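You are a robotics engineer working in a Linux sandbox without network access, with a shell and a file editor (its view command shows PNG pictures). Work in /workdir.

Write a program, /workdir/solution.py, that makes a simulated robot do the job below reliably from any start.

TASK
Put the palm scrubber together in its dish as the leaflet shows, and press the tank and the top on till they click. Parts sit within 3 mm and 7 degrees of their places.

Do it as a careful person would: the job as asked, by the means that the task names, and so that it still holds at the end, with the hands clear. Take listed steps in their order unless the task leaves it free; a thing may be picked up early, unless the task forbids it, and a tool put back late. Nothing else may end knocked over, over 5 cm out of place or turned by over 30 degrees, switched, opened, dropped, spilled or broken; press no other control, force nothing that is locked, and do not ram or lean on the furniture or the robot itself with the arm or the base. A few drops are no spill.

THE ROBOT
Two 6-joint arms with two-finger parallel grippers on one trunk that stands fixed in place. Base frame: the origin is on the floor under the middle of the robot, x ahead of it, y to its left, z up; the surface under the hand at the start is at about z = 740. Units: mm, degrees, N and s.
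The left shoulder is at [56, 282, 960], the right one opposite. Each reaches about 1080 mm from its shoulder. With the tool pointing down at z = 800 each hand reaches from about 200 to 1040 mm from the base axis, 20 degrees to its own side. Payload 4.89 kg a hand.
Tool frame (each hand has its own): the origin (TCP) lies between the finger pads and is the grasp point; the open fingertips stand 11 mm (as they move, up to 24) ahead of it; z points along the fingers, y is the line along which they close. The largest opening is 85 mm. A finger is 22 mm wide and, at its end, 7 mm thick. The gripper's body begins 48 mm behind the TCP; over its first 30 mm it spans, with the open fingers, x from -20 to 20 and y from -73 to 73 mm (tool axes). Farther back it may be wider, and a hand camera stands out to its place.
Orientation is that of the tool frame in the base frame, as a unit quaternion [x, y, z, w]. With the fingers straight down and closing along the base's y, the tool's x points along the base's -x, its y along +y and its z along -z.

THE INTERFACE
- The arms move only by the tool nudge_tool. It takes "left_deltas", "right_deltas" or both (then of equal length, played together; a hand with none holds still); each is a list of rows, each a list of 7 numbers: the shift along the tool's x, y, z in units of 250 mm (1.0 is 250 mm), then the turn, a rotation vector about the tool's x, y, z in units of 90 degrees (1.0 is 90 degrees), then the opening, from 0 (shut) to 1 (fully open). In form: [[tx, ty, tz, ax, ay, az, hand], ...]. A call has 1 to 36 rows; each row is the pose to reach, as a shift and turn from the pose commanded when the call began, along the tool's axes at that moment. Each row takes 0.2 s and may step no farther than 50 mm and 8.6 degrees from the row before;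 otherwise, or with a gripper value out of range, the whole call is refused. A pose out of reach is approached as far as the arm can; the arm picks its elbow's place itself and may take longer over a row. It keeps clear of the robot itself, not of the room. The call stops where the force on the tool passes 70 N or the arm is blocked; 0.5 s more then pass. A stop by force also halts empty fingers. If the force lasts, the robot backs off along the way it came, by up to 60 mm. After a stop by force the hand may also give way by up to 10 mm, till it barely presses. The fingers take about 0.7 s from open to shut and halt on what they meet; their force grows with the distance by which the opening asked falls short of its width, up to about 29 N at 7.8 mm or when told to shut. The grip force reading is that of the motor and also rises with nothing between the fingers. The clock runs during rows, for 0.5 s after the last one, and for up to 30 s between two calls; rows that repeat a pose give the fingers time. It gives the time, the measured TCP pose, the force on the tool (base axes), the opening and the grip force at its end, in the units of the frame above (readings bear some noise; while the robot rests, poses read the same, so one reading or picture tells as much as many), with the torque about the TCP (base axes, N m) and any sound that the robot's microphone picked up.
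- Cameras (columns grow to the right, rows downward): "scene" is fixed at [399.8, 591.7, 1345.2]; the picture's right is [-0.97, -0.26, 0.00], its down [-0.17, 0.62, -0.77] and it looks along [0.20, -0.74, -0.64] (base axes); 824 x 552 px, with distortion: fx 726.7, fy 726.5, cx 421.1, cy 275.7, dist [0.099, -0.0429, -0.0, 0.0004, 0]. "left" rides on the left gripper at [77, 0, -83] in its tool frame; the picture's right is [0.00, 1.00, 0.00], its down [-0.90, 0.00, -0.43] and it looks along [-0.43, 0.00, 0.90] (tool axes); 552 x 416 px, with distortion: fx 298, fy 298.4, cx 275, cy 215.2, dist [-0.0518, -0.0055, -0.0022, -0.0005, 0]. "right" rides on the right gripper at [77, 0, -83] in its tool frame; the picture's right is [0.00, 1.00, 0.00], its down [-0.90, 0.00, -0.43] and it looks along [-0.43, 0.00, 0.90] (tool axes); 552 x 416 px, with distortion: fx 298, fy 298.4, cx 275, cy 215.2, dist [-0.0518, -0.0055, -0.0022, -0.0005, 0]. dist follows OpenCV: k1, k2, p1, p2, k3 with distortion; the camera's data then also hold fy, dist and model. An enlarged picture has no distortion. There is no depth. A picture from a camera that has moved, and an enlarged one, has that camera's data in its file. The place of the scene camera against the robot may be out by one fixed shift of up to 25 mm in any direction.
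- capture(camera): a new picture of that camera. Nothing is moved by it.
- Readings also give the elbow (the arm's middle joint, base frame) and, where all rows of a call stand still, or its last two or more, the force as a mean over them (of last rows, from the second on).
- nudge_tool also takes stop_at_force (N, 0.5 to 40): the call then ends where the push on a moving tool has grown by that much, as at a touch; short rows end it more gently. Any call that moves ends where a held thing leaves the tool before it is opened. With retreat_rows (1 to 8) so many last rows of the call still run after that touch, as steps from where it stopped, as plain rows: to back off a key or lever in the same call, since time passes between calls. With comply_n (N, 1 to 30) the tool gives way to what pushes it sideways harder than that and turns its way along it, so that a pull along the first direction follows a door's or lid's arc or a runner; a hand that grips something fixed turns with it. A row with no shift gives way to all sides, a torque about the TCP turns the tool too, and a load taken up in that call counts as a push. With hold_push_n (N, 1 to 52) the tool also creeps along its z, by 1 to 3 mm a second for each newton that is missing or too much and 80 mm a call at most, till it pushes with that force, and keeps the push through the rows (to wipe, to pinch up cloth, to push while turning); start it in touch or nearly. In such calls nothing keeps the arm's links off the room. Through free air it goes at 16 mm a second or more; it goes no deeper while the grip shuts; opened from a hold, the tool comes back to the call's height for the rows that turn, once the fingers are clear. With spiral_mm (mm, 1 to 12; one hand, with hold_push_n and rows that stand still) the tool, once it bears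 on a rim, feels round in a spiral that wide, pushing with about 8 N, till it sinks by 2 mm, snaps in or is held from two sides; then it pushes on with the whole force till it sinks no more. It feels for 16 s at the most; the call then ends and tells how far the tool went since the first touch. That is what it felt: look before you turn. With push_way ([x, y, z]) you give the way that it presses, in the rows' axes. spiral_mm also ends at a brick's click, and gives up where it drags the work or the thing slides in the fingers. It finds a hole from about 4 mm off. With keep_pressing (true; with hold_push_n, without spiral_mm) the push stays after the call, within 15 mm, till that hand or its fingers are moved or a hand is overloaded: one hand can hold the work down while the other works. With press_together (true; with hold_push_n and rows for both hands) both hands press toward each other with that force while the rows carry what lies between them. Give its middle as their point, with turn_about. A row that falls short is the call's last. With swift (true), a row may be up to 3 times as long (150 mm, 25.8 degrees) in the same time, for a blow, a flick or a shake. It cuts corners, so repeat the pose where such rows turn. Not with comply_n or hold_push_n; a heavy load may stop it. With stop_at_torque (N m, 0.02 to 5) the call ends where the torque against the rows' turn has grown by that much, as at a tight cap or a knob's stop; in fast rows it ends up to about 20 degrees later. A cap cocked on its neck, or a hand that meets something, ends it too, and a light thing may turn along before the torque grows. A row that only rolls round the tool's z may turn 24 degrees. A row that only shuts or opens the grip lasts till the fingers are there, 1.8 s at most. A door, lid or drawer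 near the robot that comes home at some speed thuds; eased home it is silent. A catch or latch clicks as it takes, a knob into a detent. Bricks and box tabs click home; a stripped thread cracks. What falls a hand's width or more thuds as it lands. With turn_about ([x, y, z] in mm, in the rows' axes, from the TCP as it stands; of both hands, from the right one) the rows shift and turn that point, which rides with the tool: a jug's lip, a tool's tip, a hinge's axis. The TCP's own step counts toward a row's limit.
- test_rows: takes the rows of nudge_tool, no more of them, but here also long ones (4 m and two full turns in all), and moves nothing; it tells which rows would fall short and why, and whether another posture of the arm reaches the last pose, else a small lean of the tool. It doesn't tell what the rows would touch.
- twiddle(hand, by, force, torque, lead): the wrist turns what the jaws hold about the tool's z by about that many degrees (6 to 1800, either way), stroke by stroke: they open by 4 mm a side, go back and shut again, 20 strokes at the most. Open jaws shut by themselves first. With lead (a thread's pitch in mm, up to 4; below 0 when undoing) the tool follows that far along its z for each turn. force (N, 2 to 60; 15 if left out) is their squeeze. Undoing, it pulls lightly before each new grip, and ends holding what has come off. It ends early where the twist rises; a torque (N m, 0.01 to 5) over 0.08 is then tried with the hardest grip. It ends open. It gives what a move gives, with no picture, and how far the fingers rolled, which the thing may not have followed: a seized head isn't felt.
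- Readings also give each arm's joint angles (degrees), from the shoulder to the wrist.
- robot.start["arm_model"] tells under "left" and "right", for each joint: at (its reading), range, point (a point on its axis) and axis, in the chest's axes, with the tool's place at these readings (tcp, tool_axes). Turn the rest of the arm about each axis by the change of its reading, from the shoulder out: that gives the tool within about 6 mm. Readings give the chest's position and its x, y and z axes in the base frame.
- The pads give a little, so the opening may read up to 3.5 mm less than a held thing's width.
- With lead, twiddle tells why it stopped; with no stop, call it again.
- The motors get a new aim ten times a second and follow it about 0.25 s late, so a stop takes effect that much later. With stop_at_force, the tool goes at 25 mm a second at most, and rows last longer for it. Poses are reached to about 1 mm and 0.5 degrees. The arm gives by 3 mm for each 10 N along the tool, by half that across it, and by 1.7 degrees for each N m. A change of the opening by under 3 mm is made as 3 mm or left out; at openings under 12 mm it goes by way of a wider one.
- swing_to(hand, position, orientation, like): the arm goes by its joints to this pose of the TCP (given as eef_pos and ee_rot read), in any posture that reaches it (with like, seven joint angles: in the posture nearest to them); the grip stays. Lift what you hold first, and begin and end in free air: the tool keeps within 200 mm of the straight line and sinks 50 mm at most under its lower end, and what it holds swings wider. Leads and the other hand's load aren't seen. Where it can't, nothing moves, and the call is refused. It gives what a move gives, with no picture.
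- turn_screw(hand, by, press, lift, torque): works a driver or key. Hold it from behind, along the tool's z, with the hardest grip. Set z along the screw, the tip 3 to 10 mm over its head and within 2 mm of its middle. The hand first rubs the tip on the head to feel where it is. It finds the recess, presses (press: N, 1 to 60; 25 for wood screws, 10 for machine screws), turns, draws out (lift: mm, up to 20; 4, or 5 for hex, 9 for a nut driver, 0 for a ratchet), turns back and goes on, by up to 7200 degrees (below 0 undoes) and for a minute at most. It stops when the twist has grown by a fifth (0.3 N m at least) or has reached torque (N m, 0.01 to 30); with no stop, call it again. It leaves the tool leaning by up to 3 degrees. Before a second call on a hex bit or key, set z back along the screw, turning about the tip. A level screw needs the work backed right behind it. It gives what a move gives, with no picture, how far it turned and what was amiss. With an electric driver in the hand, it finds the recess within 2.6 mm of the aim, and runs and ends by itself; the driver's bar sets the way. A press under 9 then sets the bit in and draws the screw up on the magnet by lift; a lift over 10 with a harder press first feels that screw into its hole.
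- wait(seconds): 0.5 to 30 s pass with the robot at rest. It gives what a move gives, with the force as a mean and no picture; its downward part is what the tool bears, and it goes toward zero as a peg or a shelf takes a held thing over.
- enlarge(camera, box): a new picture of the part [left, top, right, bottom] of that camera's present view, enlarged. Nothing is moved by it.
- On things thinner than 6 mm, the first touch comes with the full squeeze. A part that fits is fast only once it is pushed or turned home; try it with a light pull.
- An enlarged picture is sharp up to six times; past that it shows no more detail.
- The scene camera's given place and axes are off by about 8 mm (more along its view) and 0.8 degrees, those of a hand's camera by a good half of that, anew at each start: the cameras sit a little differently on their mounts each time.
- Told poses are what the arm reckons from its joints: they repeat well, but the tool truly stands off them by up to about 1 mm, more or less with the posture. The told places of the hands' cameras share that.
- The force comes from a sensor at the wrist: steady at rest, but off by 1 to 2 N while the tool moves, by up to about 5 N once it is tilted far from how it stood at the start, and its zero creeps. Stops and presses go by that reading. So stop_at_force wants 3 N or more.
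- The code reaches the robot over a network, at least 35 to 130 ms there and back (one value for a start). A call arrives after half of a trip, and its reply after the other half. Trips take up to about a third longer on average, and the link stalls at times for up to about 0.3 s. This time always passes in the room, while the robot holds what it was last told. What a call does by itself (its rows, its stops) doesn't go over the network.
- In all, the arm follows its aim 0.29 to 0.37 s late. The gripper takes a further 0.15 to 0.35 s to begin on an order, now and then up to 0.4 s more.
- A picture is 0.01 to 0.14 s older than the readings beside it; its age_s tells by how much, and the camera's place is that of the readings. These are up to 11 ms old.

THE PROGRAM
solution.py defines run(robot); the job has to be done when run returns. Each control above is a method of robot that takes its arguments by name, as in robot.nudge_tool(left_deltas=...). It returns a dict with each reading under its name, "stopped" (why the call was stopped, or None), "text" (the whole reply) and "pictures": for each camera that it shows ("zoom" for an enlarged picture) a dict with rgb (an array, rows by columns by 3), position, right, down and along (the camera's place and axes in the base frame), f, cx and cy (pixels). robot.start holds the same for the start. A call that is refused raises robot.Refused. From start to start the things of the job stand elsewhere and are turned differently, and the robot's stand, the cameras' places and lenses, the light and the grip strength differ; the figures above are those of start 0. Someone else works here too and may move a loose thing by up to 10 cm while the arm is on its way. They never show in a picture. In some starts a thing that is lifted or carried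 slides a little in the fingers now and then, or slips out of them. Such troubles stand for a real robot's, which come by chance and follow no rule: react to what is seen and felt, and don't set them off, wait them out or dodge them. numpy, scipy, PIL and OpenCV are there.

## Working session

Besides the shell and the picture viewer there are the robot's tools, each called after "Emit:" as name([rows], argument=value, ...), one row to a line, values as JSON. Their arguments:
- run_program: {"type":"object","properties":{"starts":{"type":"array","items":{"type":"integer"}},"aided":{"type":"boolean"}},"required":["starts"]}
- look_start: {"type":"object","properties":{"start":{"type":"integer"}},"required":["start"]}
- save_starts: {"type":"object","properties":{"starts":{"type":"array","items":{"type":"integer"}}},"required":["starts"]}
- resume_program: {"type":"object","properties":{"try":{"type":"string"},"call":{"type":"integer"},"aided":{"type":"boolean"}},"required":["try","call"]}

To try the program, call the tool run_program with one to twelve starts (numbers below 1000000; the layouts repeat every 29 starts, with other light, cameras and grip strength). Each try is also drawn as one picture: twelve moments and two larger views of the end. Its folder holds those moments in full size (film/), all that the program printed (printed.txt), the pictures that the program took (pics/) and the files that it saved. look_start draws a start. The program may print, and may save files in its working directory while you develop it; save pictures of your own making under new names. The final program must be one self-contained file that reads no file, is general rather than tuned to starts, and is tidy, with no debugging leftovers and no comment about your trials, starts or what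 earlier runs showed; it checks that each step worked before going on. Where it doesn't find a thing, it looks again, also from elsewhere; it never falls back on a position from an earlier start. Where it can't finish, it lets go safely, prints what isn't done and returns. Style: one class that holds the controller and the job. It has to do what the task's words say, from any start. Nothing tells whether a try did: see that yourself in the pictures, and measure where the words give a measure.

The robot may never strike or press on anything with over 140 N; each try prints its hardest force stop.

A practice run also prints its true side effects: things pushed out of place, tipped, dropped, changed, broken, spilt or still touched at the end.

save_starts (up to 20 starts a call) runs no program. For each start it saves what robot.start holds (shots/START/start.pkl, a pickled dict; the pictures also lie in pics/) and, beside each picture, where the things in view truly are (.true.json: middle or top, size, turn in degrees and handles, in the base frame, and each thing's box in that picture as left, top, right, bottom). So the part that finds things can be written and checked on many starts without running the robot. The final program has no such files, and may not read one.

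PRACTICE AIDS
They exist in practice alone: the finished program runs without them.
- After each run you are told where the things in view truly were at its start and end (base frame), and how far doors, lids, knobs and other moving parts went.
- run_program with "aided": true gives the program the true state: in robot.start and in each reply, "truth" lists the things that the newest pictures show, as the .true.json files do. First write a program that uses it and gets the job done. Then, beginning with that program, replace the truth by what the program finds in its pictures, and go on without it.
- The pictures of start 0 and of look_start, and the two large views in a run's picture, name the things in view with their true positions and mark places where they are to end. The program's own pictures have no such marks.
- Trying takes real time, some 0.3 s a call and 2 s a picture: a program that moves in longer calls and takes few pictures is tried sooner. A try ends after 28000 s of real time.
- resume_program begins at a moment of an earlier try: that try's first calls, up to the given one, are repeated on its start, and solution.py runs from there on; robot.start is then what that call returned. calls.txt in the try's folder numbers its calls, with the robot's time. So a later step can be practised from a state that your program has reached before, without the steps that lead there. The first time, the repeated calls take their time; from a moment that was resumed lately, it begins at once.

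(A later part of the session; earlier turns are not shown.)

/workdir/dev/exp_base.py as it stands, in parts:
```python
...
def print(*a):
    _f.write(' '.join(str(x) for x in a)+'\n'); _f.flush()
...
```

```bash
cd /workdir && cat src/d_plan.py
```

```text
# ---------------------------------------------------------------- the arm and its room

def arm_plane(hand, place, way):
    """For a tool at `place` that points `way`: the arm's root, its wrist, and the normal of the plane it bends in."""
    root = np.array([60.0, 420.0 * SIDE[hand], 960.0])
    wrist = place - 242 * way
    x, y, _ = wrist - root
    bearing = np.arctan2(y, x) + SIDE[hand] * np.arcsin(133 / max(np.hypot(x, y), 133))
    return root, wrist, heading(np.degrees(bearing) + 90)


def unrolled(hand, place, way):
    """The tool's axes with the last joint in the middle of its range."""
    return frame(way, np.cross(arm_plane(hand, place, way)[2], way))


def roll(hand, tool):
    x, y, _ = tool.axes[:, 0] @ unrolled(hand, tool.place, tool.axes[:, 2])
    return float(np.degrees(np.arctan2(y, x)))


def wrist_joints(hand, tool):
    """The arm's root and its three wrist joints, from the forearm out."""
    root, wrist, normal = arm_plane(hand, tool.place, tool.axes[:, 2])
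    bend = wrist + 100 * unit(np.cross(normal, tool.axes[:, 2]))
    return np.array([root, bend + 133 * SIDE[hand] * normal, bend, wrist])


def in_reach(hand, tool, spare=0):
    root, forearm_end = wrist_joints(hand, tool)[:2]
    return 200 < np.linalg.norm(forearm_end - root) < 805 - spare and abs(roll(hand, tool)) < 171


def path(hand, start, end, step):
    """Tool poses along a straight line, at most `step` mm and 7 degrees apart, that keep the last joint in range."""
    ways, rolls = (start.axes[:, 2], end.axes[:, 2]), (roll(hand, start), roll(hand, end))
    count = int(np.linalg.norm(end.place - start.place) / step) + 1
    while True:
        tools = []
        for t in np.arange(1, count + 1) / count:
            place, way = start.place + t * (end.place - start.place), unit(ways[0] + t * (ways[1] - ways[0]))
            tools.append(Tool(place, turn(way, rolls[0] + t * (rolls[1] - rolls[0])) @ unrolled(hand, place, way)))
        widest = max(np.linalg.norm(turn_between(a, b)) for a, b in zip([start] + tools, tools))
        if widest <= 7:
            return tools
        count = int(count * widest / 7) + 1


def turn_between(start, end):
    """The rotation vector, in degrees and in the first tool pose's axes, that leads to the second."""
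    return np.degrees(Rotation.from_matrix(start.axes.T @ end.axes).as_rotvec())


def shifted(tool, shift):
    return Tool(tool.place + shift, tool.axes)


def to_tool(tool, pose):
    return Pose((pose.foot - tool.place) @ tool.axes, pose.axis @ tool.axes)


def from_tool(tool, pose):
    return Pose(tool.place + tool.axes @ pose.foot, tool.axes @ pose.axis)


@lru_cache(None)
def hand_balls(opening):
    """Balls (x, y, z, radius in the tool frame) that stand for the fingers, the gripper's body and the camera."""
    half, tip = opening / 2, tip_ahead(opening)
    finger = [(x, half + y, tip - z, 0) for x, y, z in product((-11, -5.5, 0, 5.5, 11), (0, 7.5), (0, 8, 16, 30))]
    finger += [(0, half + 7, tip - z, 8) for z in (11, 20, 29)]
    finger += [(0, half + 10, tip - 50, 19), (0, half / 2 + 32, -62, 22)]
    body = [(0, 0, -75, 30), (-33, 0, -85, 20), (0, 0, -112, 46), (0, 0, -150, 46), (0, 0, -195, 48), (0, 0, -280, 50)]
    camera = [(84, 0, -97, 23), (58, 0, -115, 14)]
    return np.vstack([finger, np.multiply(finger, [1, -1, 1, 1]), body, camera])


def beyond(*gaps):
    """The signed distance to a box-like solid, from the distances beyond each of its faces."""
    gaps = np.array(gaps)
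    return np.linalg.norm(np.maximum(gaps, 0), axis=0) + np.minimum(gaps.max(0), 0)


def board_margin(table, points):
    """How far inside the board's edge points lie."""
    return np.min(BOARD_HALF - np.abs((points - table.board) @ table.axes)[..., :2], -1)


def over_ground(table, points):
    return np.minimum(points[:, 2] - MAT_Z, beyond(-board_margin(table, points), points[:, 2] - BOARD_Z))


def off_things(table, parts, points):
    """Distance of points to the parts, the leaflet and whatever stands beside the mat."""
    y, height = points[:, 1], points[:, 2] - MAT_Z
    face = unit(table.facing + UP * np.tan(np.radians(LEAFLET_LEAN)))
    gaps = [beyond((points - table.leaflet) @ face - 3, height - LEAFLET_HEIGHT),
            beyond(np.minimum(y - table.right + 8, table.left + 4 - y), height - CLUTTER_HEIGHT)]
    for name, pose in parts:
        offset = points - middle(name, pose)
        gaps.append(beyond(np.linalg.norm(np.cross(offset, pose.axis), axis=1) - RADIUS[name],
                           np.abs(offset @ pose.axis) - HEIGHT[name] / 2))
    return np.min(gaps, 0)


def clearance(hand, tool, opening, table, parts):
    """The least room between the hand and the ground, and between the hand and the things on it."""
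    balls = hand_balls(round(opening))
    centres = np.vstack([tool.place + balls[:, :3] @ tool.axes.T, wrist_joints(hand, tool)[1:]])
    radii = np.append(balls[:, 3], [60] * 3)
    return np.min(over_ground(table, centres) - radii), np.min(off_things(table, parts, centres) - radii)


def lowest(name, pose):
    return middle(name, pose)[2] - depth_below_middle(name, pose.axis)


def highest(name, pose):
    return middle(name, pose)[2] + depth_below_middle(name, -pose.axis)


def grips(name, purpose):
    """Poses in the tool frame in which to hold a part, to "mount" it, to "stand" it up or to "lay" it down.

    Each comes from the angle between tool and part, and from where the fingertips' lower corner lies:
    how far above the part's foot and how far beside its axis.
    """
    deep = min(RADIUS[name] - 1.8, 12)
    low, waist = GRIP_HEIGHT[name], WAIST[name]
    if purpose == "mount":
        shapes = [(25, low, 2)] if name == "seal" else [(0, low, 11), (12, low, 7), (24, low, 5)]
    else:
        shapes = []
        for pitch in (40, 50) if purpose == "stand" else (90, 75, 105, 135):
            sin, cos = np.sin(np.radians(pitch)), np.cos(np.radians(pitch))
            beside = max(22 * cos, 0) - deep
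            shapes.append((pitch, max(2, waist - 11 * sin + (beside - 11 * cos) * cos / sin), beside))
    held = []
    for (pitch, height, beside), side, y in product(shapes, (1, -1), (-20.6, 20.6) if name == "seal" else (0,)):
        axis, outward = (turn([0, side, 0], pitch) @ v for v in (-UP, [side, 0, 0]))
        corner = np.array([11 * side, y, tip_ahead(GRIP_WIDTH[name])])
        held.append(Pose(corner - axis * height - outward * beside, axis))
    return held


def best_tool(hand, held, pose, opening, table, parts):
    """The cost and the tool pose of the easiest way to have a part, held so, at `pose`; the pose is None if none."""
    best = np.inf, None
    for spin in range(0, 360, 15):
        axes = turn(pose.axis, spin) @ frame(pose.axis, (0, 1, 0.001)) @ frame(held.axis, (0, 1, 0)).T
        tool = Tool(pose.foot - axes @ held.foot, axes)
        lean = angle(axes[:, 2], -UP)
        approach = [shifted(tool, -axes[:, 2] * back) for back in (0, 20, 45)]
        if lean > 60 or not all(in_reach(hand, t) for t in (tool, shifted(approach[-1], UP * 80))):
            continue
        ground, room = np.min([clearance(hand, t, opening, table, parts) for t in approach], 0)
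        cost = abs(roll(hand, tool)) / 50 + lean / 20 - min(room, 12) - min(ground, 1)
        if ground > -0.5 and room > 0.5 and cost < best[0]:
            best = cost, tool
    return best


def grasps(hand, name, pose, purpose, table, parts):
    """The ways to take a part for some purpose, the best first."""
    found = []
    for held, (spare, penalty) in product(grips(name, purpose), ((14, 0), (7, 4))):
        opening = GRIP_WIDTH[name] + spare - 3 * (name == "seal")
        cost, tool = best_tool(hand, held, pose, opening, table, parts)
        if tool:
            found.append((cost + penalty + angle(held.axis, -UP) / 4 * (purpose == "mount"), Grasp(tool, held, opening)))
    return [grasp for _, grasp in sorted(found, key=lambda f: f[0])]


def stopover(hand, name, held, near, table, parts):
    """A tool pose that sets a held part on a free spot of the board: upright if the grip allows, else on its side."""
    upright = angle(held.axis, -UP) < 65
    spots = table.board + grid(np.arange(-75, 76, 15.0), np.arange(-165, 166, 15.0)).reshape(-1, 3) @ table.axes.T
    free = off_things(table, parts, spots + UP * 3) - RADIUS[name] * (1 if upright else 1.5)
    margin = board_margin(table, spots) - RADIUS[name]
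    cost = np.linalg.norm(spots - near, axis=1) / 10 - np.minimum(free, 45) - np.minimum(margin, 30)
    for i in np.argsort(cost):
        if free[i] < 8 or margin[i] < 3:
            continue
        for axis in [UP] if upright else [heading(a) for a in (180, 150, 210, 120, 240, 90, 270)]:
            pose = about_middle(name, spots[i] + UP * depth_below_middle(name, axis), axis)
            ease, tool = best_tool(hand, held, pose, GRIP_WIDTH[name] + 14, table, parts)
            if ease < -3 and grasps(hand, name, pose, "mount" if upright else "stand", table, parts):
                return tool
    return None
```

```bash
cd /workdir && for r in 023_start36 023_start40 023_start41 023_start49; do echo $r; grep -E -B1 -A4 'has slid' runs/$r/out.txt | cut -c1-200; done; grep -E -B8 -A6 'press top' runs/023_start36/out.txt | cut -c1-200
```

```text
023_start36
  106 c76 s57 load head 0.71 [ 0.23 -0.51  0.18] 0.12 ERR [-0.4 -0.1  0.1] tilt 0.1/1 at [648.0, -106.0, 829.0] loose 0.88 [ 0.78 -0.53 -0.85] 0.71
  106 c76 s57 SETBACK head it has slid in the fingers
  113 c80 s59 load head 0.87 [-0.12 -0.   -0.04] 0.58 ERR [-0.3  0.   0.5] tilt 0.7/1 at [556.0, 34.0, 797.0] loose 0.89 [ 0.17  0.   -0.61] 0.53
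  117 c82 s59 set down head 5.50 [-0.1 -1.   0.1]
  123 c88 s60 inspect head 0.93 ERR [-0.6 -0.8  1.2] tilt 0.6/0 at [557.0, 35.0, 773.0]
  123 c88 s60 state head 127.06 -5.16 0.58 set()
--
  300 c218 s112 load top 0.44 [-3.58  0.4  -0.01] 0.45 ERR [ 3.7  0.2 -6. ] tilt 0.3/0 at [648.0, -69.0, 906.0] loose 0.84 [-0.31  1.12 -5.56] 0.26
  300 c218 s112 SETBACK top it has slid in the fingers
  310 c223 s114 load top 0.92 [ 0.6  -0.09  0.02] 0.08 ERR [-0.6  0.3 -0.2] tilt 0.4/0 at [630.0, 37.0, 793.0] loose 0.93 [ 0.4  -0.13  0.31] 0.08
  314 c225 s114 set down top 2.87 [-0.5 -0.7  0.9]
  323 c232 s115 inspect top 0.95 ERR [-0.6 -0.2 -0.5] tilt 0.1/0 at [631.0, 38.0, 768.0]
  323 c232 s115 state top 121.62 -82.68 0.14 {'tank'}
--
  339 c242 s120 load top 0.57 [-1.33  0.91 -0.01] 0.17 ERR [ 1.3  0.5 -3.9] tilt 0.3/0 at [650.0, -70.0, 904.0] loose 0.84 [ 0.27  1.12 -3.03] 0.48
  339 c242 s120 SETBACK top it has slid in the fingers
  350 c247 s122 load top 0.93 [-0.8  -0.58 -0.03] 0.21 ERR [ 0.5  0.8 -0.9] tilt 0.3/0 at [631.0, 37.0, 794.0] loose 0.92 [-0.49 -0.55 -0.47] 0.18
  354 c249 s122 set down top 1.93 [-1.5 -2.2  2.9]
  362 c256 s123 inspect top 0.95 ERR [-0.5  0.  -0.5] tilt 0.1/0 at [630.0, 38.0, 768.0]
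  362 c256 s123 state top 121.79 -82.24 0.07 {'tank'}
023_start40
   95 c68 s58 load head 0.42 [ 3.41 -0.32 -0.  ] 2.05 ERR [-1.8 -1.   4.2] tilt 2.1/0 at [697.0, -127.0, 825.0] loose 0.90 [0.8  1.28 4.36] 1.29
   95 c68 s58 SETBACK head it has slid in the fingers
  102 c72 s60 load head 0.90 [-0.65 -0.24 -0.01] 0.25 ERR [ 0.2  1.7 -0. ] tilt 0.2/1 at [592.0, -22.0, 798.0] loose 0.91 [-0.59 -0.21 -0.38] 0.81
  105 c74 s60 set down head 3.67 [0.1 0.3 1. ]
  112 c80 s61 inspect head 0.94 ERR [1.1 1.7 0.1] tilt 0.3/0 at [591.0, -22.0, 773.0]
  112 c80 s61 state head 133.16 -6.28 0.35 set()
--
  316 c228 s119 load top 0.72 [-0.36  1.41 -0.01] 0.33 ERR [ 1.7  1.  -1.2] tilt 0.5/1 at [694.0, -127.0, 901.0] loose 0.87 [ 0.17  1.46 -1.18] 0.73
  316 c228 s119 SETBACK top it has slid in the fingers
  325 c233 s121 load top 0.90 [ 0.17 -0.35  0.02] 0.21 ERR [ 1.   1.6 -0.4] tilt 0.2/0 at [620.0, -24.0, 793.0] loose 0.92 [-0.12 -0.34  0.62] 0.26
  329 c235 s121 set down top 3.07 [0.3 0.6 1.2]
  337 c242 s122 inspect top 0.96 ERR [ 1.   1.3 -0.3] tilt 0.1/0 at [621.0, -23.0, 768.0]
  337 c242 s122 state top 119.97 -82.21 0.05 {'tank'}
023_start41
  105 c69 s62 load head 0.76 [-0.02 -0.23 -0.01] 0.27 ERR [-0.6 -0.2 -0.5] tilt 0.7/0 at [666.0, 56.0, 829.0] loose 0.89 [ 0.5  -0.33 -1.28] 0.62
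  105 c69 s62 SETBACK head it has slid in the fingers
  112 c73 s64 load head 0.93 [-0.46 -0.08 -0.13] 0.08 ERR [-0.6  0.   1.4] tilt 0.2/0 at [691.0, -18.0, 797.0] loose 0.93 [-0.4  -0.08 -0.18] 0.22
  115 c75 s64 set down head 4.80 [-0.7  0.1  0.8]
  123 c82 s65 inspect head 0.93 ERR [-1.  -0.3  0.6] tilt 0.3/0 at [691.0, -18.0, 773.0]
  123 c82 s65 state head 111.33 -5.86 0.31 set()
023_start49
  307 c216 s133 load top 0.37 [-4.28  0.02 -0.01] 0.03 ERR [ 3.   1.3 -6.1] tilt 0.4/0 at [638.0, -70.0, 907.0] loose 0.90 [-0.69 -0.1  -6.67] 0.31
  307 c216 s133 SETBACK top it has slid in the fingers
  318 c221 s135 load top 0.55 [-2.11  0.12 -0.01] 0.20 ERR [ 1.8  0.9 -3.6] tilt 0.1/0 at [623.0, 41.0, 797.0] loose 0.92 [ 0.12 -0.06 -3.91] 0.16
  321 c223 s135 set down top 9.07 [-0.2  0.4  1.4]
  329 c230 s136 inspect top 0.94 ERR [-0.9 -0.6  0.6] tilt 0.1/0 at [624.0, 40.0, 768.0]
  329 c230 s136 state top 122.08 -82.19 0.10 {'tank'}
  371 c261 s125 still there top 0.96 [ 0.05  0.35 -0.17]
  373 c262 s125 grip top 45.10 [-0.19 -0.38  0.13] [-0.3 -0.9  0.6]
  377 c265 s126 socket tank 0.86 [ 0.06  0.02 -0.21] 0.07 ERR [-0.5  0.1 -0.4] tilt 0.1/0 at [609.0, -82.0, 819.0]
  377 c266 s128 load top 0.35 [-4.34  0.45 -0.01] 0.11 ERR [ 4.6  1.5 -8.1] tilt 0.1/1 at [649.0, -71.0, 908.0] loose 0.87 [-0.26  0.81 -7.36] 0.77
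  383 c269 s128 lower top offset [0. 0. 0.] at [0.05 0.46 1.67] short 1.67
  395 c277 s130 inspect dish 0.92 ERR [-0.7  0.5  0.6] tilt 0.0/0 at [608.0, -82.0, 764.0]
  395 c277 s131 inspect top 0.94 ERR [-0.1  0.2 -0.9] tilt 0.1/0 at [609.0, -81.0, 851.0]
  395 c277 s131 state top 1.73 -0.26 0.08 {'tank'}
  403 c279 s131 press top -0.45 [-1.2 -1.1  2.7]
  405 c280 s131    > ['heard: snap']
  410 c285 s133 inspect dish 0.91 ERR [-0.4  0.6  0.5] tilt 0.0/0 at [608.0, -82.0, 764.0]
  410 c285 s134 inspect top 0.89 ERR [ 0.  0. -1.] tilt 0.5/0 at [609.0, -81.0, 850.0]
  410 c285 s134 state top 1.49 -1.29 0.46 {'tank', 'top'}
```

```bash
cd /workdir && for n in head valve seal tank spring top; do echo == $n; grep -H " load $n" runs/019*/out.txt runs/02*/out.txt | sed -E 's/runs\///; s/\/out.txt: */ /; s/ERR.*loose/loose/; s/ +/ /g' | cut -c1-120; done
```

```text
== head
020_start46 91 c59 s56 load head 0.55 [-0.78 -0.02 0. ] 0.03 loose 0.58 [-5.28 -0.01 3.88] 1.83
022_start46 97 c59 s56 load head 0.71 [-0.36 -0.76 -0.02] 0.06 loose 0.88 [ 0.4 -0.85 -1.29] 1.21
022_start46 103 c63 s58 load head 0.88 [ 0.07 0.05 -0.01] 0.13 loose 0.87 [-0.02 0.22 0.25] 0.98
022_start46 158 c102 s86 load head 0.86 [ 0.2 -0.8 0.01] 0.57 loose 0.90 [ 0.22 -0.77 0.19] 0.81
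022_start47 88 c57 s54 load head 0.88 [ 0.19 0.65 -0.01] 0.27 loose 0.89 [ 0.48 0.65 -0.43] 0.65
023_start36 106 c76 s57 load head 0.71 [ 0.23 -0.51 0.18] 0.12 loose 0.88 [ 0.78 -0.53 -0.85] 0.71
023_start36 113 c80 s59 load head 0.87 [-0.12 -0. -0.04] 0.58 loose 0.89 [ 0.17 0. -0.61] 0.53
023_start36 136 c99 s65 load head 0.85 [ 0.01 -0.48 -0.02] 0.77 loose 0.85 [ 0.3 -0.37 -0.52] 0.30
023_start40 95 c68 s58 load head 0.42 [ 3.41 -0.32 -0. ] 2.05 loose 0.90 [0.8 1.28 4.36] 1.29
023_start40 102 c72 s60 load head 0.90 [-0.65 -0.24 -0.01] 0.25 loose 0.91 [-0.59 -0.21 -0.38] 0.81
023_start40 126 c91 s66 load head 0.89 [ 0.17 1.13 -0.02] 0.22 loose 0.91 [ 0.46 1.07 -0.3 ] 1.00
023_start41 105 c69 s62 load head 0.76 [-0.02 -0.23 -0.01] 0.27 loose 0.89 [ 0.5 -0.33 -1.28] 0.62
023_start41 112 c73 s64 load head 0.93 [-0.46 -0.08 -0.13] 0.08 loose 0.93 [-0.4 -0.08 -0.18] 0.22
023_start41 166 c112 s96 load head 0.80 [ 0.22 -0.46 -0.02] 0.93 loose 0.91 [ 0.74 -0.61 -1. ] 0.38
023_start49 107 c77 s80 load head 0.84 [-0.39 0.16 -0.02] 0.60 loose 0.89 [ 0.2 0.12 -0.77] 0.93
023_start50 96 c63 s72 load head 0.87 [0.4 0.17 0.05] 0.15 loose 0.90 [0.19 0.09 0.42] 0.35
023_start51 94 c68 s59 load head 0.86 [-0.11 -0.28 -0.02] 0.61 loose 0.89 [ 0.27 -0.34 -0.75] 0.31
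023_start52 93 c71 s50 load head 0.84 [ 0.15 -0.91 -0.03] 1.16 loose 0.92 [ 0.61 -0.88 -0.75] 0.85
023_start54 81 c58 s55 load head 0.87 [-0. 0.58 0.06] 1.27 loose 0.89 [ 0.43 0.52 -0.59] 0.97
== valve
020_start46 120 c82 s65 load valve 0.81 [ 0.6 -0.02 0.01] 0.03 loose 0.91 [-2.67 -0.04 4.53] 4.19
022_start46 187 c125 s95 load valve 0.96 [-0.18 -0.47 -0. ] 0.62 loose 0.96 [ 0.14 -0.49 -0.44] 0.87
022_start47 115 c80 s63 load valve 0.96 [0.22 0.69 0. ] 1.47 loose 0.96 [-0.93 0.57 1.53] 2.94
023_start36 164 c122 s74 load valve 0.95 [ 0.28 -0.81 0.01] 1.51 loose 0.97 [-1.7 -0.64 2.71] 4.29
023_start40 161 c115 s75 load valve 0.89 [-2.2 1.93 1.82] 0.39 loose 0.94 [-1.43 1.94 0.13] 0.77
023_start40 185 c134 s81 load valve 0.98 [0.33 1.58 0.02] 0.58 loose 0.97 [-0.56 1.58 1.34] 1.80
023_start41 194 c135 s105 load valve 1.00 [ 0.09 -0.24 -0. ] 0.40 loose 1.00 [ 0.31 -0.26 -0.32] 0.42
023_start49 143 c101 s89 load valve 0.96 [-1.88 0.59 1.53] 0.52 loose 0.94 [-1.1 0.56 0.39] 0.43
023_start49 167 c120 s95 load valve 1.00 [-0.56 -0.3 -0.01] 0.22 loose 1.00 [-0.28 -0.31 -0.36] 0.57
023_start50 123 c86 s81 load valve 1.00 [0.16 0.19 0. ] 0.11 loose 1.00 [ 0.28 0.19 -0.15] 0.48
023_start51 122 c91 s68 load valve 1.00 [-0.51 -0.18 -0.02] 0.51 loose 1.00 [-0.18 -0.17 -0.52] 0.74
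023_start52 127 c96 s59 load valve 0.99 [-0.57 0.11 -0.02] 0.23 loose 1.00 [-0.22 0.19 -0.58] 1.15
023_start54 110 c81 s64 load valve 0.98 [0.31 1.16 0.08] 2.12 loose 0.99 [-0.81 1.1 1.25] 2.95
== seal
020_start46 148 c105 s75 load seal 0.97 [-0.19 -0.34 0.01] 0.03 loose 0.98 [-0.3 -0.33 0.26] 1.40
022_start46 216 c148 s105 load seal 0.97 [ 0.13 0.16 -0.01] 0.36 loose 0.99 [ 0.67 -0.03 -1.06] 1.50
022_start47 143 c103 s73 load seal 0.90 [-0.47 0.17 -0.22] 0.83 loose 0.99 [-1.46 0.6 1.56] 1.14
023_start36 198 c147 s84 load seal 0.98 [0.53 0.32 0.25] 0.22 loose 0.98 [0.45 0.29 0.36] 0.97
023_start40 215 c157 s91 load seal 0.98 [ 0.43 0.98 -0.2 ] 0.43 loose 0.97 [ 0.27 1.02 -0.04] 1.03
023_start41 224 c158 s115 load seal 0.93 [ 0.43 -1.4 0.14] 3.18 loose 0.97 [ 1.34 -0.98 -1.36] 3.26
023_start49 195 c143 s105 load seal 0.99 [-0.35 -0.22 -0.15] 0.92 loose 0.98 [-0.52 -0.15 0.09] 1.73
023_start50 150 c109 s91 load seal 0.99 [ 0. -0.27 -0.01] 0.49 loose 0.99 [ 0.23 -0.33 -0.43] 0.72
023_start51 149 c114 s78 load seal 0.92 [-0.54 -1.33 0.23] 0.08 loose 0.96 [-0.03 -0.96 -0.87] 0.62
023_start52 154 c119 s69 load seal 0.97 [-0.73 -0.1 0.02] 0.25 loose 0.98 [-0.79 -0.08 0.08] 0.79
023_start54 137 c104 s74 load seal 0.93 [-0.5 0.91 0.2 ] 1.46 loose 0.97 [-0.02 0.58 -0.7 ] 0.96
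== tank
020_start46 177 c127 s84 load tank 0.53 [-0.29 -0.02 0. ] 0.04 loose 0.63 [-1.58 -0.02 1.43] 0.21
022_start46 244 c170 s114 load tank 0.90 [-0. -0.53 -0.04] 0.23 loose 0.92 [ 0.26 -0.56 -0.56] 0.19
022_start47 211 c145 s89 load tank 0.87 [ 1.97 -0.52 0.03] 0.49 loose 0.87 [ 2.11 -0.57 -0.19] 0.46
022_start47 278 c187 s109 load tank 0.92 [-0.23 0.07 -0.01] 0.28 loose 0.93 [-0.13 0.06 -0.27] 0.29
023_start36 227 c170 s93 load tank 0.91 [0.11 1.13 0.13] 0.05 loose 0.91 [ 0.31 1.12 -0.26] 0.11
023_start40 243 c180 s100 load tank 0.92 [0.15 1.49 0.21] 0.41 loose 0.92 [0.25 1.51 0.02] 0.46
023_start41 252 c180 s124 load tank 0.96 [ 0.65 -0.36 0.01] 0.16 loose 0.96 [ 0.61 -0.36 0.07] 0.20
023_start49 224 c165 s114 load tank 0.92 [-0.34 -0.47 -0.03] 0.24 loose 0.93 [-0.13 -0.46 -0.43] 0.24
023_start50 203 c147 s106 load tank 0.88 [-0.34 -0.8 -0.04] 0.21 loose 0.93 [-0.05 -0.84 -0.66] 0.08
023_start51 178 c136 s87 load tank 0.91 [ 0.46 0.05 -0.02] 0.11 loose 0.93 [ 0.62 0.05 -0.4 ] 0.21
023_start52 194 c143 s77 load tank 0.94 [-1.04 -0.18 0.04] 0.14 loose 0.93 [-1.18 -0.2 0.27] 0.25
023_start52 230 c164 s82 load tank 0.83 [-0.88 -1.25 0.78] 1.47 loose 0.86 [-1. -1.12 1.61] 2.82
023_start52 255 c182 s88 load tank 0.89 [-0.15 -0.02 -0.01] 0.19 loose 0.88 [-0.11 -0.01 -0.08] 0.24
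023_start54 163 c126 s83 load tank 0.93 [ 0.35 0.56 -0.02] 0.11 loose 0.93 [ 0.45 0.56 -0.22] 0.14
== spring
021_start43 76 c52 s48 load spring 0.87 [-0.6 0.86 -0.02] 0.53 loose 0.87 [ 0.27 0.84 -1.22] 0.61
021_start43 80 c55 s50 load spring 0.89 [ 0.12 0.31 -0.01] 0.05 loose 0.91 [-0.71 0.47 1.12] 1.16
021_start43 134 c92 s76 load spring 0.86 [ 0.28 1.2 -0.02] 1.05 loose 0.87 [-0.54 1.18 1.11] 3.20
021_start43 139 c95 s78 load spring 0.89 [-0.9 0.03 -0. ] 1.68 loose 0.89 [-1.91 0.17 1.44] 1.08
021_start43 163 c113 s83 load spring 0.87 [ 0.06 0.8 -0.01] 0.95 loose 0.87 [ 0.18 0.59 -0.15] 1.13
021_start43 168 c116 s85 load spring 0.88 [-0.16 0.07 -0. ] 0.22 loose 0.89 [-0.65 0.12 0.53] 1.24
021_start43 192 c134 s90 load spring 0.87 [-0.21 1.07 -0.03] 1.10 loose 0.87 [ 0.58 1.16 -1.03] 0.90
021_start43 197 c137 s92 load spring 0.91 [-0.14 0.06 -0. ] 0.32 loose 0.89 [-0.12 0.12 0.15] 0.79
021_start43 221 c155 s97 load spring 0.85 [-0.68 0.89 -0.02] 0.54 loose 0.87 [ 0.3 0.93 -1.11] 1.10
021_start43 226 c158 s99 load spring 0.89 [ 0.13 0.14 -0. ] 0.68 loose 0.90 [0.15 0.13 0.01] 1.08
021_start43 250 c176 s104 load spring 0.87 [ 0.11 1.12 -0.02] 1.68 loose 0.90 [ 1.06 0.71 -0.89] 1.38
021_start43 255 c179 s106 load spring 0.89 [0.15 0. 0.01] 0.06 loose 0.89 [-0.11 -0.08 0.33] 0.74
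021_start43 279 c197 s111 load spring 0.88 [ 0.04 0.67 -0.01] 2.08 loose 0.88 [-0.01 0.7 0.12] 1.90
021_start43 284 c200 s113 load spring 0.88 [ 0.34 0.23 -0.01] 0.07 loose 0.90 [-0.42 0.22 1.31] 0.78
021_start43 309 c218 s118 load spring 0.87 [ 0.16 1.01 -0.02] 0.51 loose 0.87 [ 0.54 1. -0.56] 0.50
021_start43 314 c221 s120 load spring 0.89 [-0.19 0.16 0.01] 0.74 loose 0.89 [-0.54 0.25 0.46] 0.64
021_start43 338 c239 s125 load spring 0.87 [-0.47 0.83 0. ] 0.81 loose 0.87 [-0.5 0.91 0.13] 0.68
021_start43 343 c242 s127 load spring 0.89 [0.11 0.42 0. ] 0.69 loose 0.89 [-0.04 0.34 0.26] 1.12
021_start43 368 c260 s132 load spring 0.89 [-1.61 0.94 0.02] 1.46 loose 0.89 [-1.36 0.92 -0.36] 1.60
021_start43 373 c263 s134 load spring 0.89 [ 0.43 0.36 -0.01] 0.79 loose 0.89 [ 0.5 0.35 -0.11] 1.03
021_start43 398 c281 s139 load spring 0.86 [-0.38 0.79 -0.02] 1.54 loose 0.87 [-0.37 0.9 -0.06] 2.37
021_start43 403 c284 s141 load spring 0.89 [-0.2 0.16 0.01] 0.72 loose 0.89 [-0.35 0.03 0.32] 1.38
021_start43 428 c302 s146 load spring 0.88 [-0.41 1.01 -0. ] 0.21 loose 0.88 [ 0.32 1.05 -0.87] 0.85
021_start43 433 c305 s148 load spring 0.89 [-0.12 0.32 0.01] 1.63 loose 0.89 [-1.04 0.16 1.37] 1.12
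021_start43 458 c323 s153 load spring 0.87 [-0.21 1.21 -0.02] 0.88 loose 0.89 [ 1.23 1.16 -1.83] 0.96
021_start43 463 c326 s155 load spring 0.90 [ 0.2 0.14 -0. ] 0.80 loose 0.89 [-0.56 -0.14 1.44] 1.11
021_start43 488 c344 s160 load spring 0.86 [-0.4 0.67 -0. ] 0.55 loose 0.88 [-1.58 0.5 1.9 ] 0.79
021_start43 493 c347 s162 load spring 0.90 [0. 0.52 0.01] 1.40 loose 0.89 [-0.47 0.3 0.8 ] 1.83
021_start43 518 c365 s167 load spring 0.87 [-0.1 0.52 -0. ] 0.81 loose 0.89 [-0.44 0.51 0.65] 0.92
021_start43 523 c368 s169 load spring 0.89 [-0.01 0.27 0. ] 0.26 loose 0.89 [-0.03 0.4 0.34] 1.68
022_start46 295 c196 s123 load spring 0.88 [-2. 0.09 0.53] 0.78 loose 0.90 [ 0.67 0.29 -2.79] 1.09
022_start46 340 c218 s129 load spring 0.86 [-1.28 0.1 1.06] 1.42 loose 0.93 [ 2.3 0.06 -2.06] 12.08
022_start46 367 c237 s135 load spring 0.85 [-0.75 -0.55 -0.01] 0.37 loose 0.87 [-1.18 -0.62 0.37] 1.02
022_start47 350 c232 s129 load spring 0.86 [-0.26 0.06 0. ] 0.84 loose 0.87 [-1.89 0.08 1.94] 0.87
023_start36 263 c195 s102 load spring 0.88 [-0.82 0.33 -0.02] 0.45 loose 0.88 [-0.33 0.37 -0.67] 0.40
023_start40 280 c205 s109 load spring 0.91 [ 0.38 0.82 -0.01] 0.84 loose 0.90 [0.32 0.96 0.52] 0.70
023_start41 290 c205 s133 load spring 0.87 [ 0.15 -0.28 0. ] 0.69 loose 0.87 [ 0.03 -0.26 0.14] 0.76
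023_start49 263 c190 s123 load spring 0.79 [-1.7 -0.53 0.74] 0.04 loose 0.89 [-0.28 -0.67 -1.92] 2.10
023_start51 216 c161 s96 load spring 0.86 [ 0.19 -0.58 0.01] 1.29 loose 0.88 [-0.19 -0.53 0.72] 1.51
023_start52 293 c207 s97 load spring 0.85 [ 0. 0.02 -0.01] 0.47 loose 0.84 [ 0.24 0.11 -0.28] 0.49
023_start54 199 c151 s92 load spring 0.88 [-0.22 0.76 -0.01] 0.28 loose 0.90 [ 0.16 0.88 -0.52] 0.47
== top
022_start46 405 c260 s145 load top 0.92 [-0.2 -0.27 -0.04] 0.09 loose 0.92 [ 0.02 -0.28 -0.4 ] 0.11
022_start47 388 c255 s139 load top 0.87 [-0.24 -0.55 0.01] 0.06 loose 0.88 [-0.28 -0.54 0.08] 0.14
023_start36 300 c218 s112 load top 0.44 [-3.58 0.4 -0.01] 0.45 loose 0.84 [-0.31 1.12 -5.56] 0.26
023_start36 310 c223 s114 load top 0.92 [ 0.6 -0.09 0.02] 0.08 loose 0.93 [ 0.4 -0.13 0.31] 0.08
023_start36 339 c242 s120 load top 0.57 [-1.33 0.91 -0.01] 0.17 loose 0.84 [ 0.27 1.12 -3.03] 0.48
023_start36 350 c247 s122 load top 0.93 [-0.8 -0.58 -0.03] 0.21 loose 0.92 [-0.49 -0.55 -0.47] 0.18
023_start36 377 c266 s128 load top 0.35 [-4.34 0.45 -0.01] 0.11 loose 0.87 [-0.26 0.81 -7.36] 0.77
023_start40 316 c228 s119 load top 0.72 [-0.36 1.41 -0.01] 0.33 loose 0.87 [ 0.17 1.46 -1.18] 0.73
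023_start40 325 c233 s121 load top 0.90 [ 0.17 -0.35 0.02] 0.21 loose 0.92 [-0.12 -0.34 0.62] 0.26
023_start40 353 c252 s127 load top 0.87 [ 0.39 1.39 -0.02] 0.03 loose 0.86 [ 0.49 1.39 -0.2 ] 0.13
023_start41 356 c247 s151 load top 0.87 [ 0.1 0.44 -0.02] 0.18 loose 0.87 [ 0.18 0.45 -0.16] 0.23
023_start49 307 c216 s133 load top 0.37 [-4.28 0.02 -0.01] 0.03 loose 0.90 [-0.69 -0.1 -6.67] 0.31
023_start49 318 c221 s135 load top 0.55 [-2.11 0.12 -0.01] 0.20 loose 0.92 [ 0.12 -0.06 -3.91] 0.16
023_start49 344 c240 s141 load top 0.92 [-1.06 -0.66 -0.02] 0.10 loose 0.91 [-0.95 -0.65 -0.18] 0.10
023_start51 254 c184 s106 load top 0.86 [-0.34 -0.67 0.03] 0.05 loose 0.90 [-0.7 -0.63 0.71] 0.22
023_start52 330 c230 s107 load top 0.82 [ 0.16 -0.04 -0.01] 0.31 loose 0.82 [ 0.27 -0.04 -0.19] 0.37
023_start54 236 c175 s102 load top 0.82 [-0.61 0.43 0.14] 0.43 loose 0.87 [ 4.9 0.29 -1.68] 27.23
```

```bash
cd /workdir && grep -E 'c15[0-9]|c16[0-9]|c17[0-9]|c18[0-2]' runs/022_start47/out.txt | cut -c1-220; cat build.sh; cat > dev/x_drop.py <<'EOF'
import numpy as np
MODE = dict(opening=0.0, step=15.0, rows=7)
def run(robot):
    def show(tag):
        r = robot.capture(camera="scene")
        print(tag, r["t"] if "t" in r else "", [(t["name"], t["centre"], t["tilt"]) for t in r["truth"] if "spring" in t["name"] or t["name"].endswith("tank")])
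    show("before")
    g = MODE["opening"] / 85
    r = robot.nudge_tool(right_deltas=[[0, 0, 0, 0, 0, 0, g]])
    print("grip", r["right_grip_width"], r["right_grip_force"], r["right_eef_pos"], r["right_ee_rot"])
    r = robot.nudge_tool(right_deltas=[[0, 0, -MODE["step"] * (i + 1) / 250, 0, 0, 0, g] for i in range(MODE["rows"])])
    print(r["stopped"], r["right_grip_width"], r["right_eef_pos"], [l for l in r["text"].split("\n") if "heard" in l])
    for i in range(4):
        show("after")
    robot.wait(seconds=2)
    show("end")
EOF
cp dev/x_drop.py solution.py
```

```text
  227 c155 s90 inspect tank 0.80 ERR [ 2.1  0.5 -0.6] tilt 91.1/90 at [686.0, -41.0, 779.0]
  227 c155 s90 state tank 118.59 -40.87 91.09 set()
  227 c155 s90 grasp tank stand right ([-18.39   0.    30.29] [ 0.77  0.   -0.64] 0.00) 63.50 roll 20.64 [ 0.66  0.   -0.75] (15.78 22.15)
  234 c158 s91 still there tank 0.89 [ 0.11 -0.22  0.29]
  236 c160 s92 still there tank 0.86 [ 0.21  0.19 -0.47]
  239 c161 s92 grip tank 49.60 [ 0.11 -0.43  0.28] [ 1.1 -0.9  2.1]
  240 c162 s92    > ['stopped in row 5 (right hand): the held thing left the tool; the commanded pose is now the measured one']
  240 c162 s92 SETBACK tank it slipped out of the fingers
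  247 c167 s93 inspect tank 0.12 ERR [-56.1   1.1  33.8] tilt 18.3/0 at [743.0, -42.0, 779.0]
  251 c174 s94 table ([664.3  11.8 753. ] 446.30 -200.20 239.80 [805.29  10.57 741.  ])
  251 c174 s95 find dish [590.65  26.67 764.25] 0.50 0.89
  251 c174 s96 find top [ 603.96 -110.73  768.  ] 0.97 0.88
  251 c174 s97 find spring [ 686.88 -151.59  762.85] 0.46 0.76
  251 c174 s98 find spring [692.1  226.51 750.85] 0.15 0.20
  251 c174 s99 find spring [727.64 234.02 750.85] 0.11 0.24
  251 c174 s100 find spring [748.27 -16.63 762.85] 0.10 0.20
  251 c174 s101 find spring [658.56 235.02 750.85] 0.10 0.29
  251 c174 s102 find tank [734.96 -40.64 779.  ] 0.68 0.78
  251 c174 s103 find tank [ 451.17 -209.46  767.  ] 0.10 0.30
  266 c178 s104 inspect tank 0.88 ERR [2.  0.9 0.8] tilt 0.0/0 at [743.0, -42.0, 779.0]
  266 c178 s104 state tank 168.83 -39.53 0.02 set()
  266 c178 s104 grasp tank mount right ([ 0.   0.  41.3] [ 0.  0. -1.] 0.00) 63.50 roll 4.17 [-0. -0. -1.] (23.98 48.49)
  270 c180 s105 still there tank 0.89 [ 0.06 -0.08  0.56]
  273 c182 s106 still there tank 0.93 [-0.26  0.15  0.18]
#!/bin/bash
cd /workdir
if [ "$1" = final ]; then cat src/*.py | grep -v '^ *trace(' > solution.py; else cat src/*.py dev/z_dev.py > solution.py; fi
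python3 -m py_compile solution.py && wc -l solution.py
```

Emit:
resume_program(try="023_start50", call=167, aided=true)

```text
start 50: the program ran to its end; ended at 242 s after 9 calls; force stops 0; side effects: none; picture: runs/024_start50/film.png
truly, at the start (base frame, mm): scrubber dish middle [741.0, 19.0, 764.0], turned -93.0 degrees; bristle head middle [864.0, 139.0, 768.0], turned -172.0 degrees; soap valve middle [638.0, 32.0, 752.0], turned -70.0 degrees; tank seal middle [699.0, 155.0, 756.0], turned -26.0 degrees; pump spring middle [646.0, -128.0, 763.0], turned -117.0 degrees; soap tank middle [819.0, -138.0, 779.0], turned -2.0 degrees; pump top middle [831.0, -51.0, 768.0], turned 109.0 degrees; striped glass cloth middle [647.0, 355.0, 750.0], its own corners [[751.0, 456.0, 745.0], [590.0, 482.0, 741.0], [554.0, 241.0, 741.0], [741.0, 242.0, 743.0]], 55% lying open; cloth tray middle [755.0, -380.0, 760.0], turned -90.0 degrees; tray divider middle [725.0, -217.0, 766.0], turned 0.0 degrees; lemon curd jar middle [635.0, -610.0, 766.0], turned -90.0 degrees; checked tea towel middle [857.0, 352.0, 754.0], its own corners [[904.0, 388.0, 748.0], [801.0, 464.0, 726.0], [754.0, 235.0, 748.0], [967.0, 258.0, 741.0]], 37% lying open; small grey board middle [741.0, 19.0, 747.0], turned -93.0 degrees; shortbread box middle [755.0, -610.0, 756.0], turned 3.0 degrees
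truly, at the end (base frame, mm): scrubber dish middle [741.0, 19.0, 764.0], turned -93.0 degrees; bristle head middle [741.0, 20.0, 779.0], turned -165.0 degrees; soap valve middle [741.0, 21.0, 797.0], turned -70.0 degrees; tank seal middle [741.0, 21.0, 789.0], turned 21.0 degrees; pump spring middle [576.0, -140.0, 751.0], turned -40.0 degrees; soap tank middle [741.0, 20.0, 819.0], turned 14.0 degrees; pump top middle [831.0, -51.0, 768.0], turned 109.0 degrees; tray divider middle [725.0, -217.0, 766.0], turned 0.0 degrees; small grey board middle [741.0, 19.0, 747.0], turned -93.0 degrees; cloth tray middle [755.0, -380.0, 760.0], turned -90.0 degrees; striped glass cloth middle [647.0, 355.0, 750.0], its own corners [[751.0, 456.0, 745.0], [590.0, 482.0, 741.0], [554.0, 241.0, 741.0], [741.0, 242.0, 743.0]], 55% lying open; scrubber leaflet middle [1014.0, 16.0, 874.0], turned -92.0 degrees
before  [('pump spring', [646.0, -128.0, 763.0], 0), ('soap tank', [741.0, 20.0, 819.0], 0)]
grip 19.6 32.9 [645.3, -130.3, 786.1] [-0.13, 0.992, 0.001, -0.005]
stopped in row 7 (right hand): the held thing left the tool; the commanded pose is now the measured one 0.0 [646.6, -130.5, 891.0] ['heard: thud']
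after  [('pump spring', [576.0, -140.0, 751.0], 180), ('soap tank', [741.0, 20.0, 819.0], 0)]
after  [('pump spring', [576.0, -140.0, 751.0], 180), ('soap tank', [741.0, 20.0, 819.0], 0)]
after  [('pump spring', [576.0, -140.0, 751.0], 180), ('soap tank', [741.0, 20.0, 819.0], 0)]
after  [('pump spring', [576.0, -140.0, 751.0], 180), ('soap tank', [741.0, 20.0, 819.0], 0)]
end  [('pump spring', [576.0, -140.0, 751.0], 180), ('soap tank', [741.0, 20.0, 819.0], 0)]
```

```bash
cd /workdir && sed 's/opening=0.0, step=15.0, rows=7/opening=15.0, step=15.0, rows=7/' dev/x_drop.py > solution.py
```

```text
(no output)
```

Emit:
resume_program(try="023_start50", call=167, aided=true)

```text
start 50: the program ran to its end; ended at 243 s after 9 calls; force stops 0; side effects: pb spring is still touched; picture: runs/025_start50/film.png
truly, at the start (base frame, mm): scrubber dish middle [741.0, 19.0, 764.0], turned -93.0 degrees; bristle head middle [864.0, 139.0, 768.0], turned -172.0 degrees; soap valve middle [638.0, 32.0, 752.0], turned -70.0 degrees; tank seal middle [699.0, 155.0, 756.0], turned -26.0 degrees; pump spring middle [646.0, -128.0, 763.0], turned -117.0 degrees; soap tank middle [819.0, -138.0, 779.0], turned -2.0 degrees; pump top middle [831.0, -51.0, 768.0], turned 109.0 degrees; striped glass cloth middle [647.0, 355.0, 750.0], its own corners [[751.0, 456.0, 745.0], [590.0, 482.0, 741.0], [554.0, 241.0, 741.0], [741.0, 242.0, 743.0]], 55% lying open; cloth tray middle [755.0, -380.0, 760.0], turned -90.0 degrees; tray divider middle [725.0, -217.0, 766.0], turned 0.0 degrees; lemon curd jar middle [635.0, -610.0, 766.0], turned -90.0 degrees; checked tea towel middle [857.0, 352.0, 754.0], its own corners [[904.0, 388.0, 748.0], [801.0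, 464.0, 726.0], [754.0, 235.0, 748.0], [967.0, 258.0, 741.0]], 37% lying open; small grey board middle [741.0, 19.0, 747.0], turned -93.0 degrees; shortbread box middle [755.0, -610.0, 756.0], turned 3.0 degrees
truly, at the end (base frame, mm): scrubber dish middle [741.0, 19.0, 764.0], turned -93.0 degrees; bristle head middle [741.0, 20.0, 779.0], turned -165.0 degrees; tank seal middle [741.0, 21.0, 789.0], turned 21.0 degrees; pump spring middle [647.0, -129.0, 869.0], turned -117.0 degrees; soap tank middle [741.0, 20.0, 819.0], turned 14.0 degrees; pump top middle [831.0, -51.0, 768.0], turned 109.0 degrees; tray divider middle [725.0, -217.0, 766.0], turned 0.0 degrees; small grey board middle [741.0, 19.0, 747.0], turned -93.0 degrees; cloth tray middle [755.0, -380.0, 760.0], turned -90.0 degrees; striped glass cloth middle [647.0, 355.0, 750.0], its own corners [[751.0, 456.0, 745.0], [590.0, 482.0, 741.0], [554.0, 241.0, 741.0], [741.0, 242.0, 743.0]], 55% lying open; scrubber leaflet middle [1014.0, 16.0, 874.0], turned -92.0 degrees
before  [('pump spring', [646.0, -128.0, 763.0], 0), ('soap tank', [741.0, 20.0, 819.0], 0)]
grip 19.6 19.7 [645.5, -130.2, 786.2] [-0.13, 0.992, 0.001, -0.004]
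None 19.6 [647.1, -130.5, 891.3] []
after  [('pump spring', [647.0, -129.0, 869.0], 1), ('soap tank', [741.0, 20.0, 819.0], 0)]
after  [('pump spring', [647.0, -129.0, 869.0], 1), ('soap tank', [741.0, 20.0, 819.0], 0)]
after  [('pump spring', [647.0, -129.0, 869.0], 1), ('soap tank', [741.0, 20.0, 819.0], 0)]
after  [('pump spring', [647.0, -129.0, 869.0], 1), ('soap tank', [741.0, 20.0, 819.0], 0)]
end  [('pump spring', [647.0, -129.0, 869.0], 1), ('soap tank', [741.0, 20.0, 819.0], 0)]
```

```bash
cd /workdir && cat > dev/x_drop.py <<'EOF'
import numpy as np
MODE = dict(opening=15.0, step=15.0, rows=7)
def run(robot):
    def show(tag, r0):
        r = robot.capture(camera="scene")
        print(tag, r0["t"], r0["stopped"], r0["right_grip_width"], r0["right_grip_force"], [((np.array(t["centre"]) - r0["right_eef_pos"]).round(0).tolist(), t["tilt"]) for t in r["truth"] if "spring" in t["name"]])
    g = MODE["opening"] / 85
    r = robot.nudge_tool(right_deltas=[[0, 0, 0, 0, 0, 0, g]])
    show("grip", r)
    for d in ([0, 0, -1], [0, -1, 0], [0, 1, 0], [0, 0, 0.8], [0, 0, -0.8], [0, -1, 0], [0, 1, 0]):
        r = robot.nudge_tool(right_deltas=[[*(np.array(d) * MODE["step"] * (i + 1) / 250), 0, 0, 0, g] for i in range(MODE["rows"])])
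        show(str(d), r)
        if r["stopped"]: break
EOF
cp dev/x_drop.py solution.py
```

```text
(no output)
```

Emit:
resume_program(try="023_start50", call=167, aided=true)

```text
start 50: the program ran to its end; ended at 253 s after 16 calls; force stops 0; side effects: pb spring is still touched; picture: runs/026_start50/film.png
truly, at the start (base frame, mm): scrubber dish middle [741.0, 19.0, 764.0], turned -93.0 degrees; bristle head middle [864.0, 139.0, 768.0], turned -172.0 degrees; soap valve middle [638.0, 32.0, 752.0], turned -70.0 degrees; tank seal middle [699.0, 155.0, 756.0], turned -26.0 degrees; pump spring middle [646.0, -128.0, 763.0], turned -117.0 degrees; soap tank middle [819.0, -138.0, 779.0], turned -2.0 degrees; pump top middle [831.0, -51.0, 768.0], turned 109.0 degrees; striped glass cloth middle [647.0, 355.0, 750.0], its own corners [[751.0, 456.0, 745.0], [590.0, 482.0, 741.0], [554.0, 241.0, 741.0], [741.0, 242.0, 743.0]], 55% lying open; cloth tray middle [755.0, -380.0, 760.0], turned -90.0 degrees; tray divider middle [725.0, -217.0, 766.0], turned 0.0 degrees; lemon curd jar middle [635.0, -610.0, 766.0], turned -90.0 degrees; checked tea towel middle [857.0, 352.0, 754.0], its own corners [[904.0, 388.0, 748.0], [801.0, 464.0, 726.0], [754.0, 235.0, 748.0], [967.0, 258.0, 741.0]], 37% lying open; small grey board middle [741.0, 19.0, 747.0], turned -93.0 degrees; shortbread box middle [755.0, -610.0, 756.0], turned 3.0 degrees
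truly, at the end (base frame, mm): scrubber dish middle [741.0, 19.0, 764.0], turned -93.0 degrees; bristle head middle [741.0, 20.0, 779.0], turned -165.0 degrees; tank seal middle [741.0, 21.0, 789.0], turned 21.0 degrees; pump spring middle [648.0, -129.0, 869.0], turned -117.0 degrees; soap tank middle [741.0, 20.0, 819.0], turned 14.0 degrees; pump top middle [831.0, -51.0, 768.0], turned 109.0 degrees; tray divider middle [725.0, -217.0, 766.0], turned 0.0 degrees; small grey board middle [741.0, 19.0, 747.0], turned -93.0 degrees; cloth tray middle [755.0, -380.0, 760.0], turned -90.0 degrees; striped glass cloth middle [647.0, 355.0, 750.0], its own corners [[751.0, 456.0, 745.0], [590.0, 482.0, 741.0], [554.0, 241.0, 741.0], [741.0, 242.0, 743.0]], 55% lying open; scrubber leaflet middle [1014.0, 16.0, 874.0], turned -92.0 degrees
grip 237.5 None 19.6 19.7 [([0.0, 1.0, -22.0], 1)]
[0, 0, -1] 239.6 None 19.6 19.1 [([1.0, 1.0, -22.0], 1)]
[0, -1, 0] 241.7 None 19.6 19.3 [([0.0, 1.0, -22.0], 1)]
[0, 1, 0] 243.9 None 19.6 19.4 [([1.0, 1.0, -22.0], 1)]
[0, 0, 0.8] 246.0 None 19.6 19.4 [([1.0, 1.0, -22.0], 1)]
[0, 0, -0.8] 248.2 None 19.6 19.8 [([0.0, 2.0, -22.0], 1)]
[0, -1, 0] 250.3 None 19.6 19.4 [([1.0, 1.0, -22.0], 1)]
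[0, 1, 0] 252.4 None 19.6 19.0 [([0.0, 1.0, -22.0], 1)]
```

```bash
cd /workdir && sed 's/opening=15.0, step=15.0, rows=7/opening=0.0, step=7.0, rows=15/' dev/x_drop.py > solution.py
```

```text
(no output)
```

Emit:
resume_program(try="023_start50", call=167, aided=true)

```text
start 50: the program ran to its end; ended at 263 s after 16 calls; force stops 0; side effects: pb spring is still touched; picture: runs/027_start50/film.png
truly, at the start (base frame, mm): scrubber dish middle [741.0, 19.0, 764.0], turned -93.0 degrees; bristle head middle [864.0, 139.0, 768.0], turned -172.0 degrees; soap valve middle [638.0, 32.0, 752.0], turned -70.0 degrees; tank seal middle [699.0, 155.0, 756.0], turned -26.0 degrees; pump spring middle [646.0, -128.0, 763.0], turned -117.0 degrees; soap tank middle [819.0, -138.0, 779.0], turned -2.0 degrees; pump top middle [831.0, -51.0, 768.0], turned 109.0 degrees; striped glass cloth middle [647.0, 355.0, 750.0], its own corners [[751.0, 456.0, 745.0], [590.0, 482.0, 741.0], [554.0, 241.0, 741.0], [741.0, 242.0, 743.0]], 55% lying open; cloth tray middle [755.0, -380.0, 760.0], turned -90.0 degrees; tray divider middle [725.0, -217.0, 766.0], turned 0.0 degrees; lemon curd jar middle [635.0, -610.0, 766.0], turned -90.0 degrees; checked tea towel middle [857.0, 352.0, 754.0], its own corners [[904.0, 388.0, 748.0], [801.0, 464.0, 726.0], [754.0, 235.0, 748.0], [967.0, 258.0, 741.0]], 37% lying open; small grey board middle [741.0, 19.0, 747.0], turned -93.0 degrees; shortbread box middle [755.0, -610.0, 756.0], turned 3.0 degrees
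truly, at the end (base frame, mm): scrubber dish middle [741.0, 19.0, 764.0], turned -93.0 degrees; bristle head middle [741.0, 20.0, 779.0], turned -165.0 degrees; tank seal middle [741.0, 21.0, 789.0], turned 21.0 degrees; pump spring middle [648.0, -129.0, 869.0], turned -117.0 degrees; soap tank middle [741.0, 20.0, 819.0], turned 14.0 degrees; pump top middle [831.0, -51.0, 768.0], turned 109.0 degrees; tray divider middle [725.0, -217.0, 766.0], turned 0.0 degrees; small grey board middle [741.0, 19.0, 747.0], turned -93.0 degrees; cloth tray middle [755.0, -380.0, 760.0], turned -90.0 degrees; striped glass cloth middle [647.0, 355.0, 750.0], its own corners [[751.0, 456.0, 745.0], [590.0, 482.0, 741.0], [554.0, 241.0, 741.0], [741.0, 242.0, 743.0]], 55% lying open; scrubber leaflet middle [1014.0, 16.0, 874.0], turned -92.0 degrees
grip 236.8 None 19.6 33.0 [([0.0, 1.0, -22.0], 1)]
[0, 0, -1] 240.5 None 19.6 32.4 [([1.0, 1.0, -22.0], 1)]
[0, -1, 0] 244.2 None 19.6 32.6 [([1.0, 2.0, -22.0], 1)]
[0, 1, 0] 248.0 None 19.6 33.1 [([1.0, 2.0, -22.0], 1)]
[0, 0, 0.8] 251.7 None 19.6 32.4 [([1.0, 1.0, -22.0], 1)]
[0, 0, -0.8] 255.4 None 19.6 33.5 [([0.0, 1.0, -22.0], 1)]
[0, -1, 0] 259.2 None 19.6 33.4 [([1.0, 1.0, -22.0], 1)]
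[0, 1, 0] 262.9 None 19.6 33.5 [([1.0, 2.0, -22.0], 1)]
```

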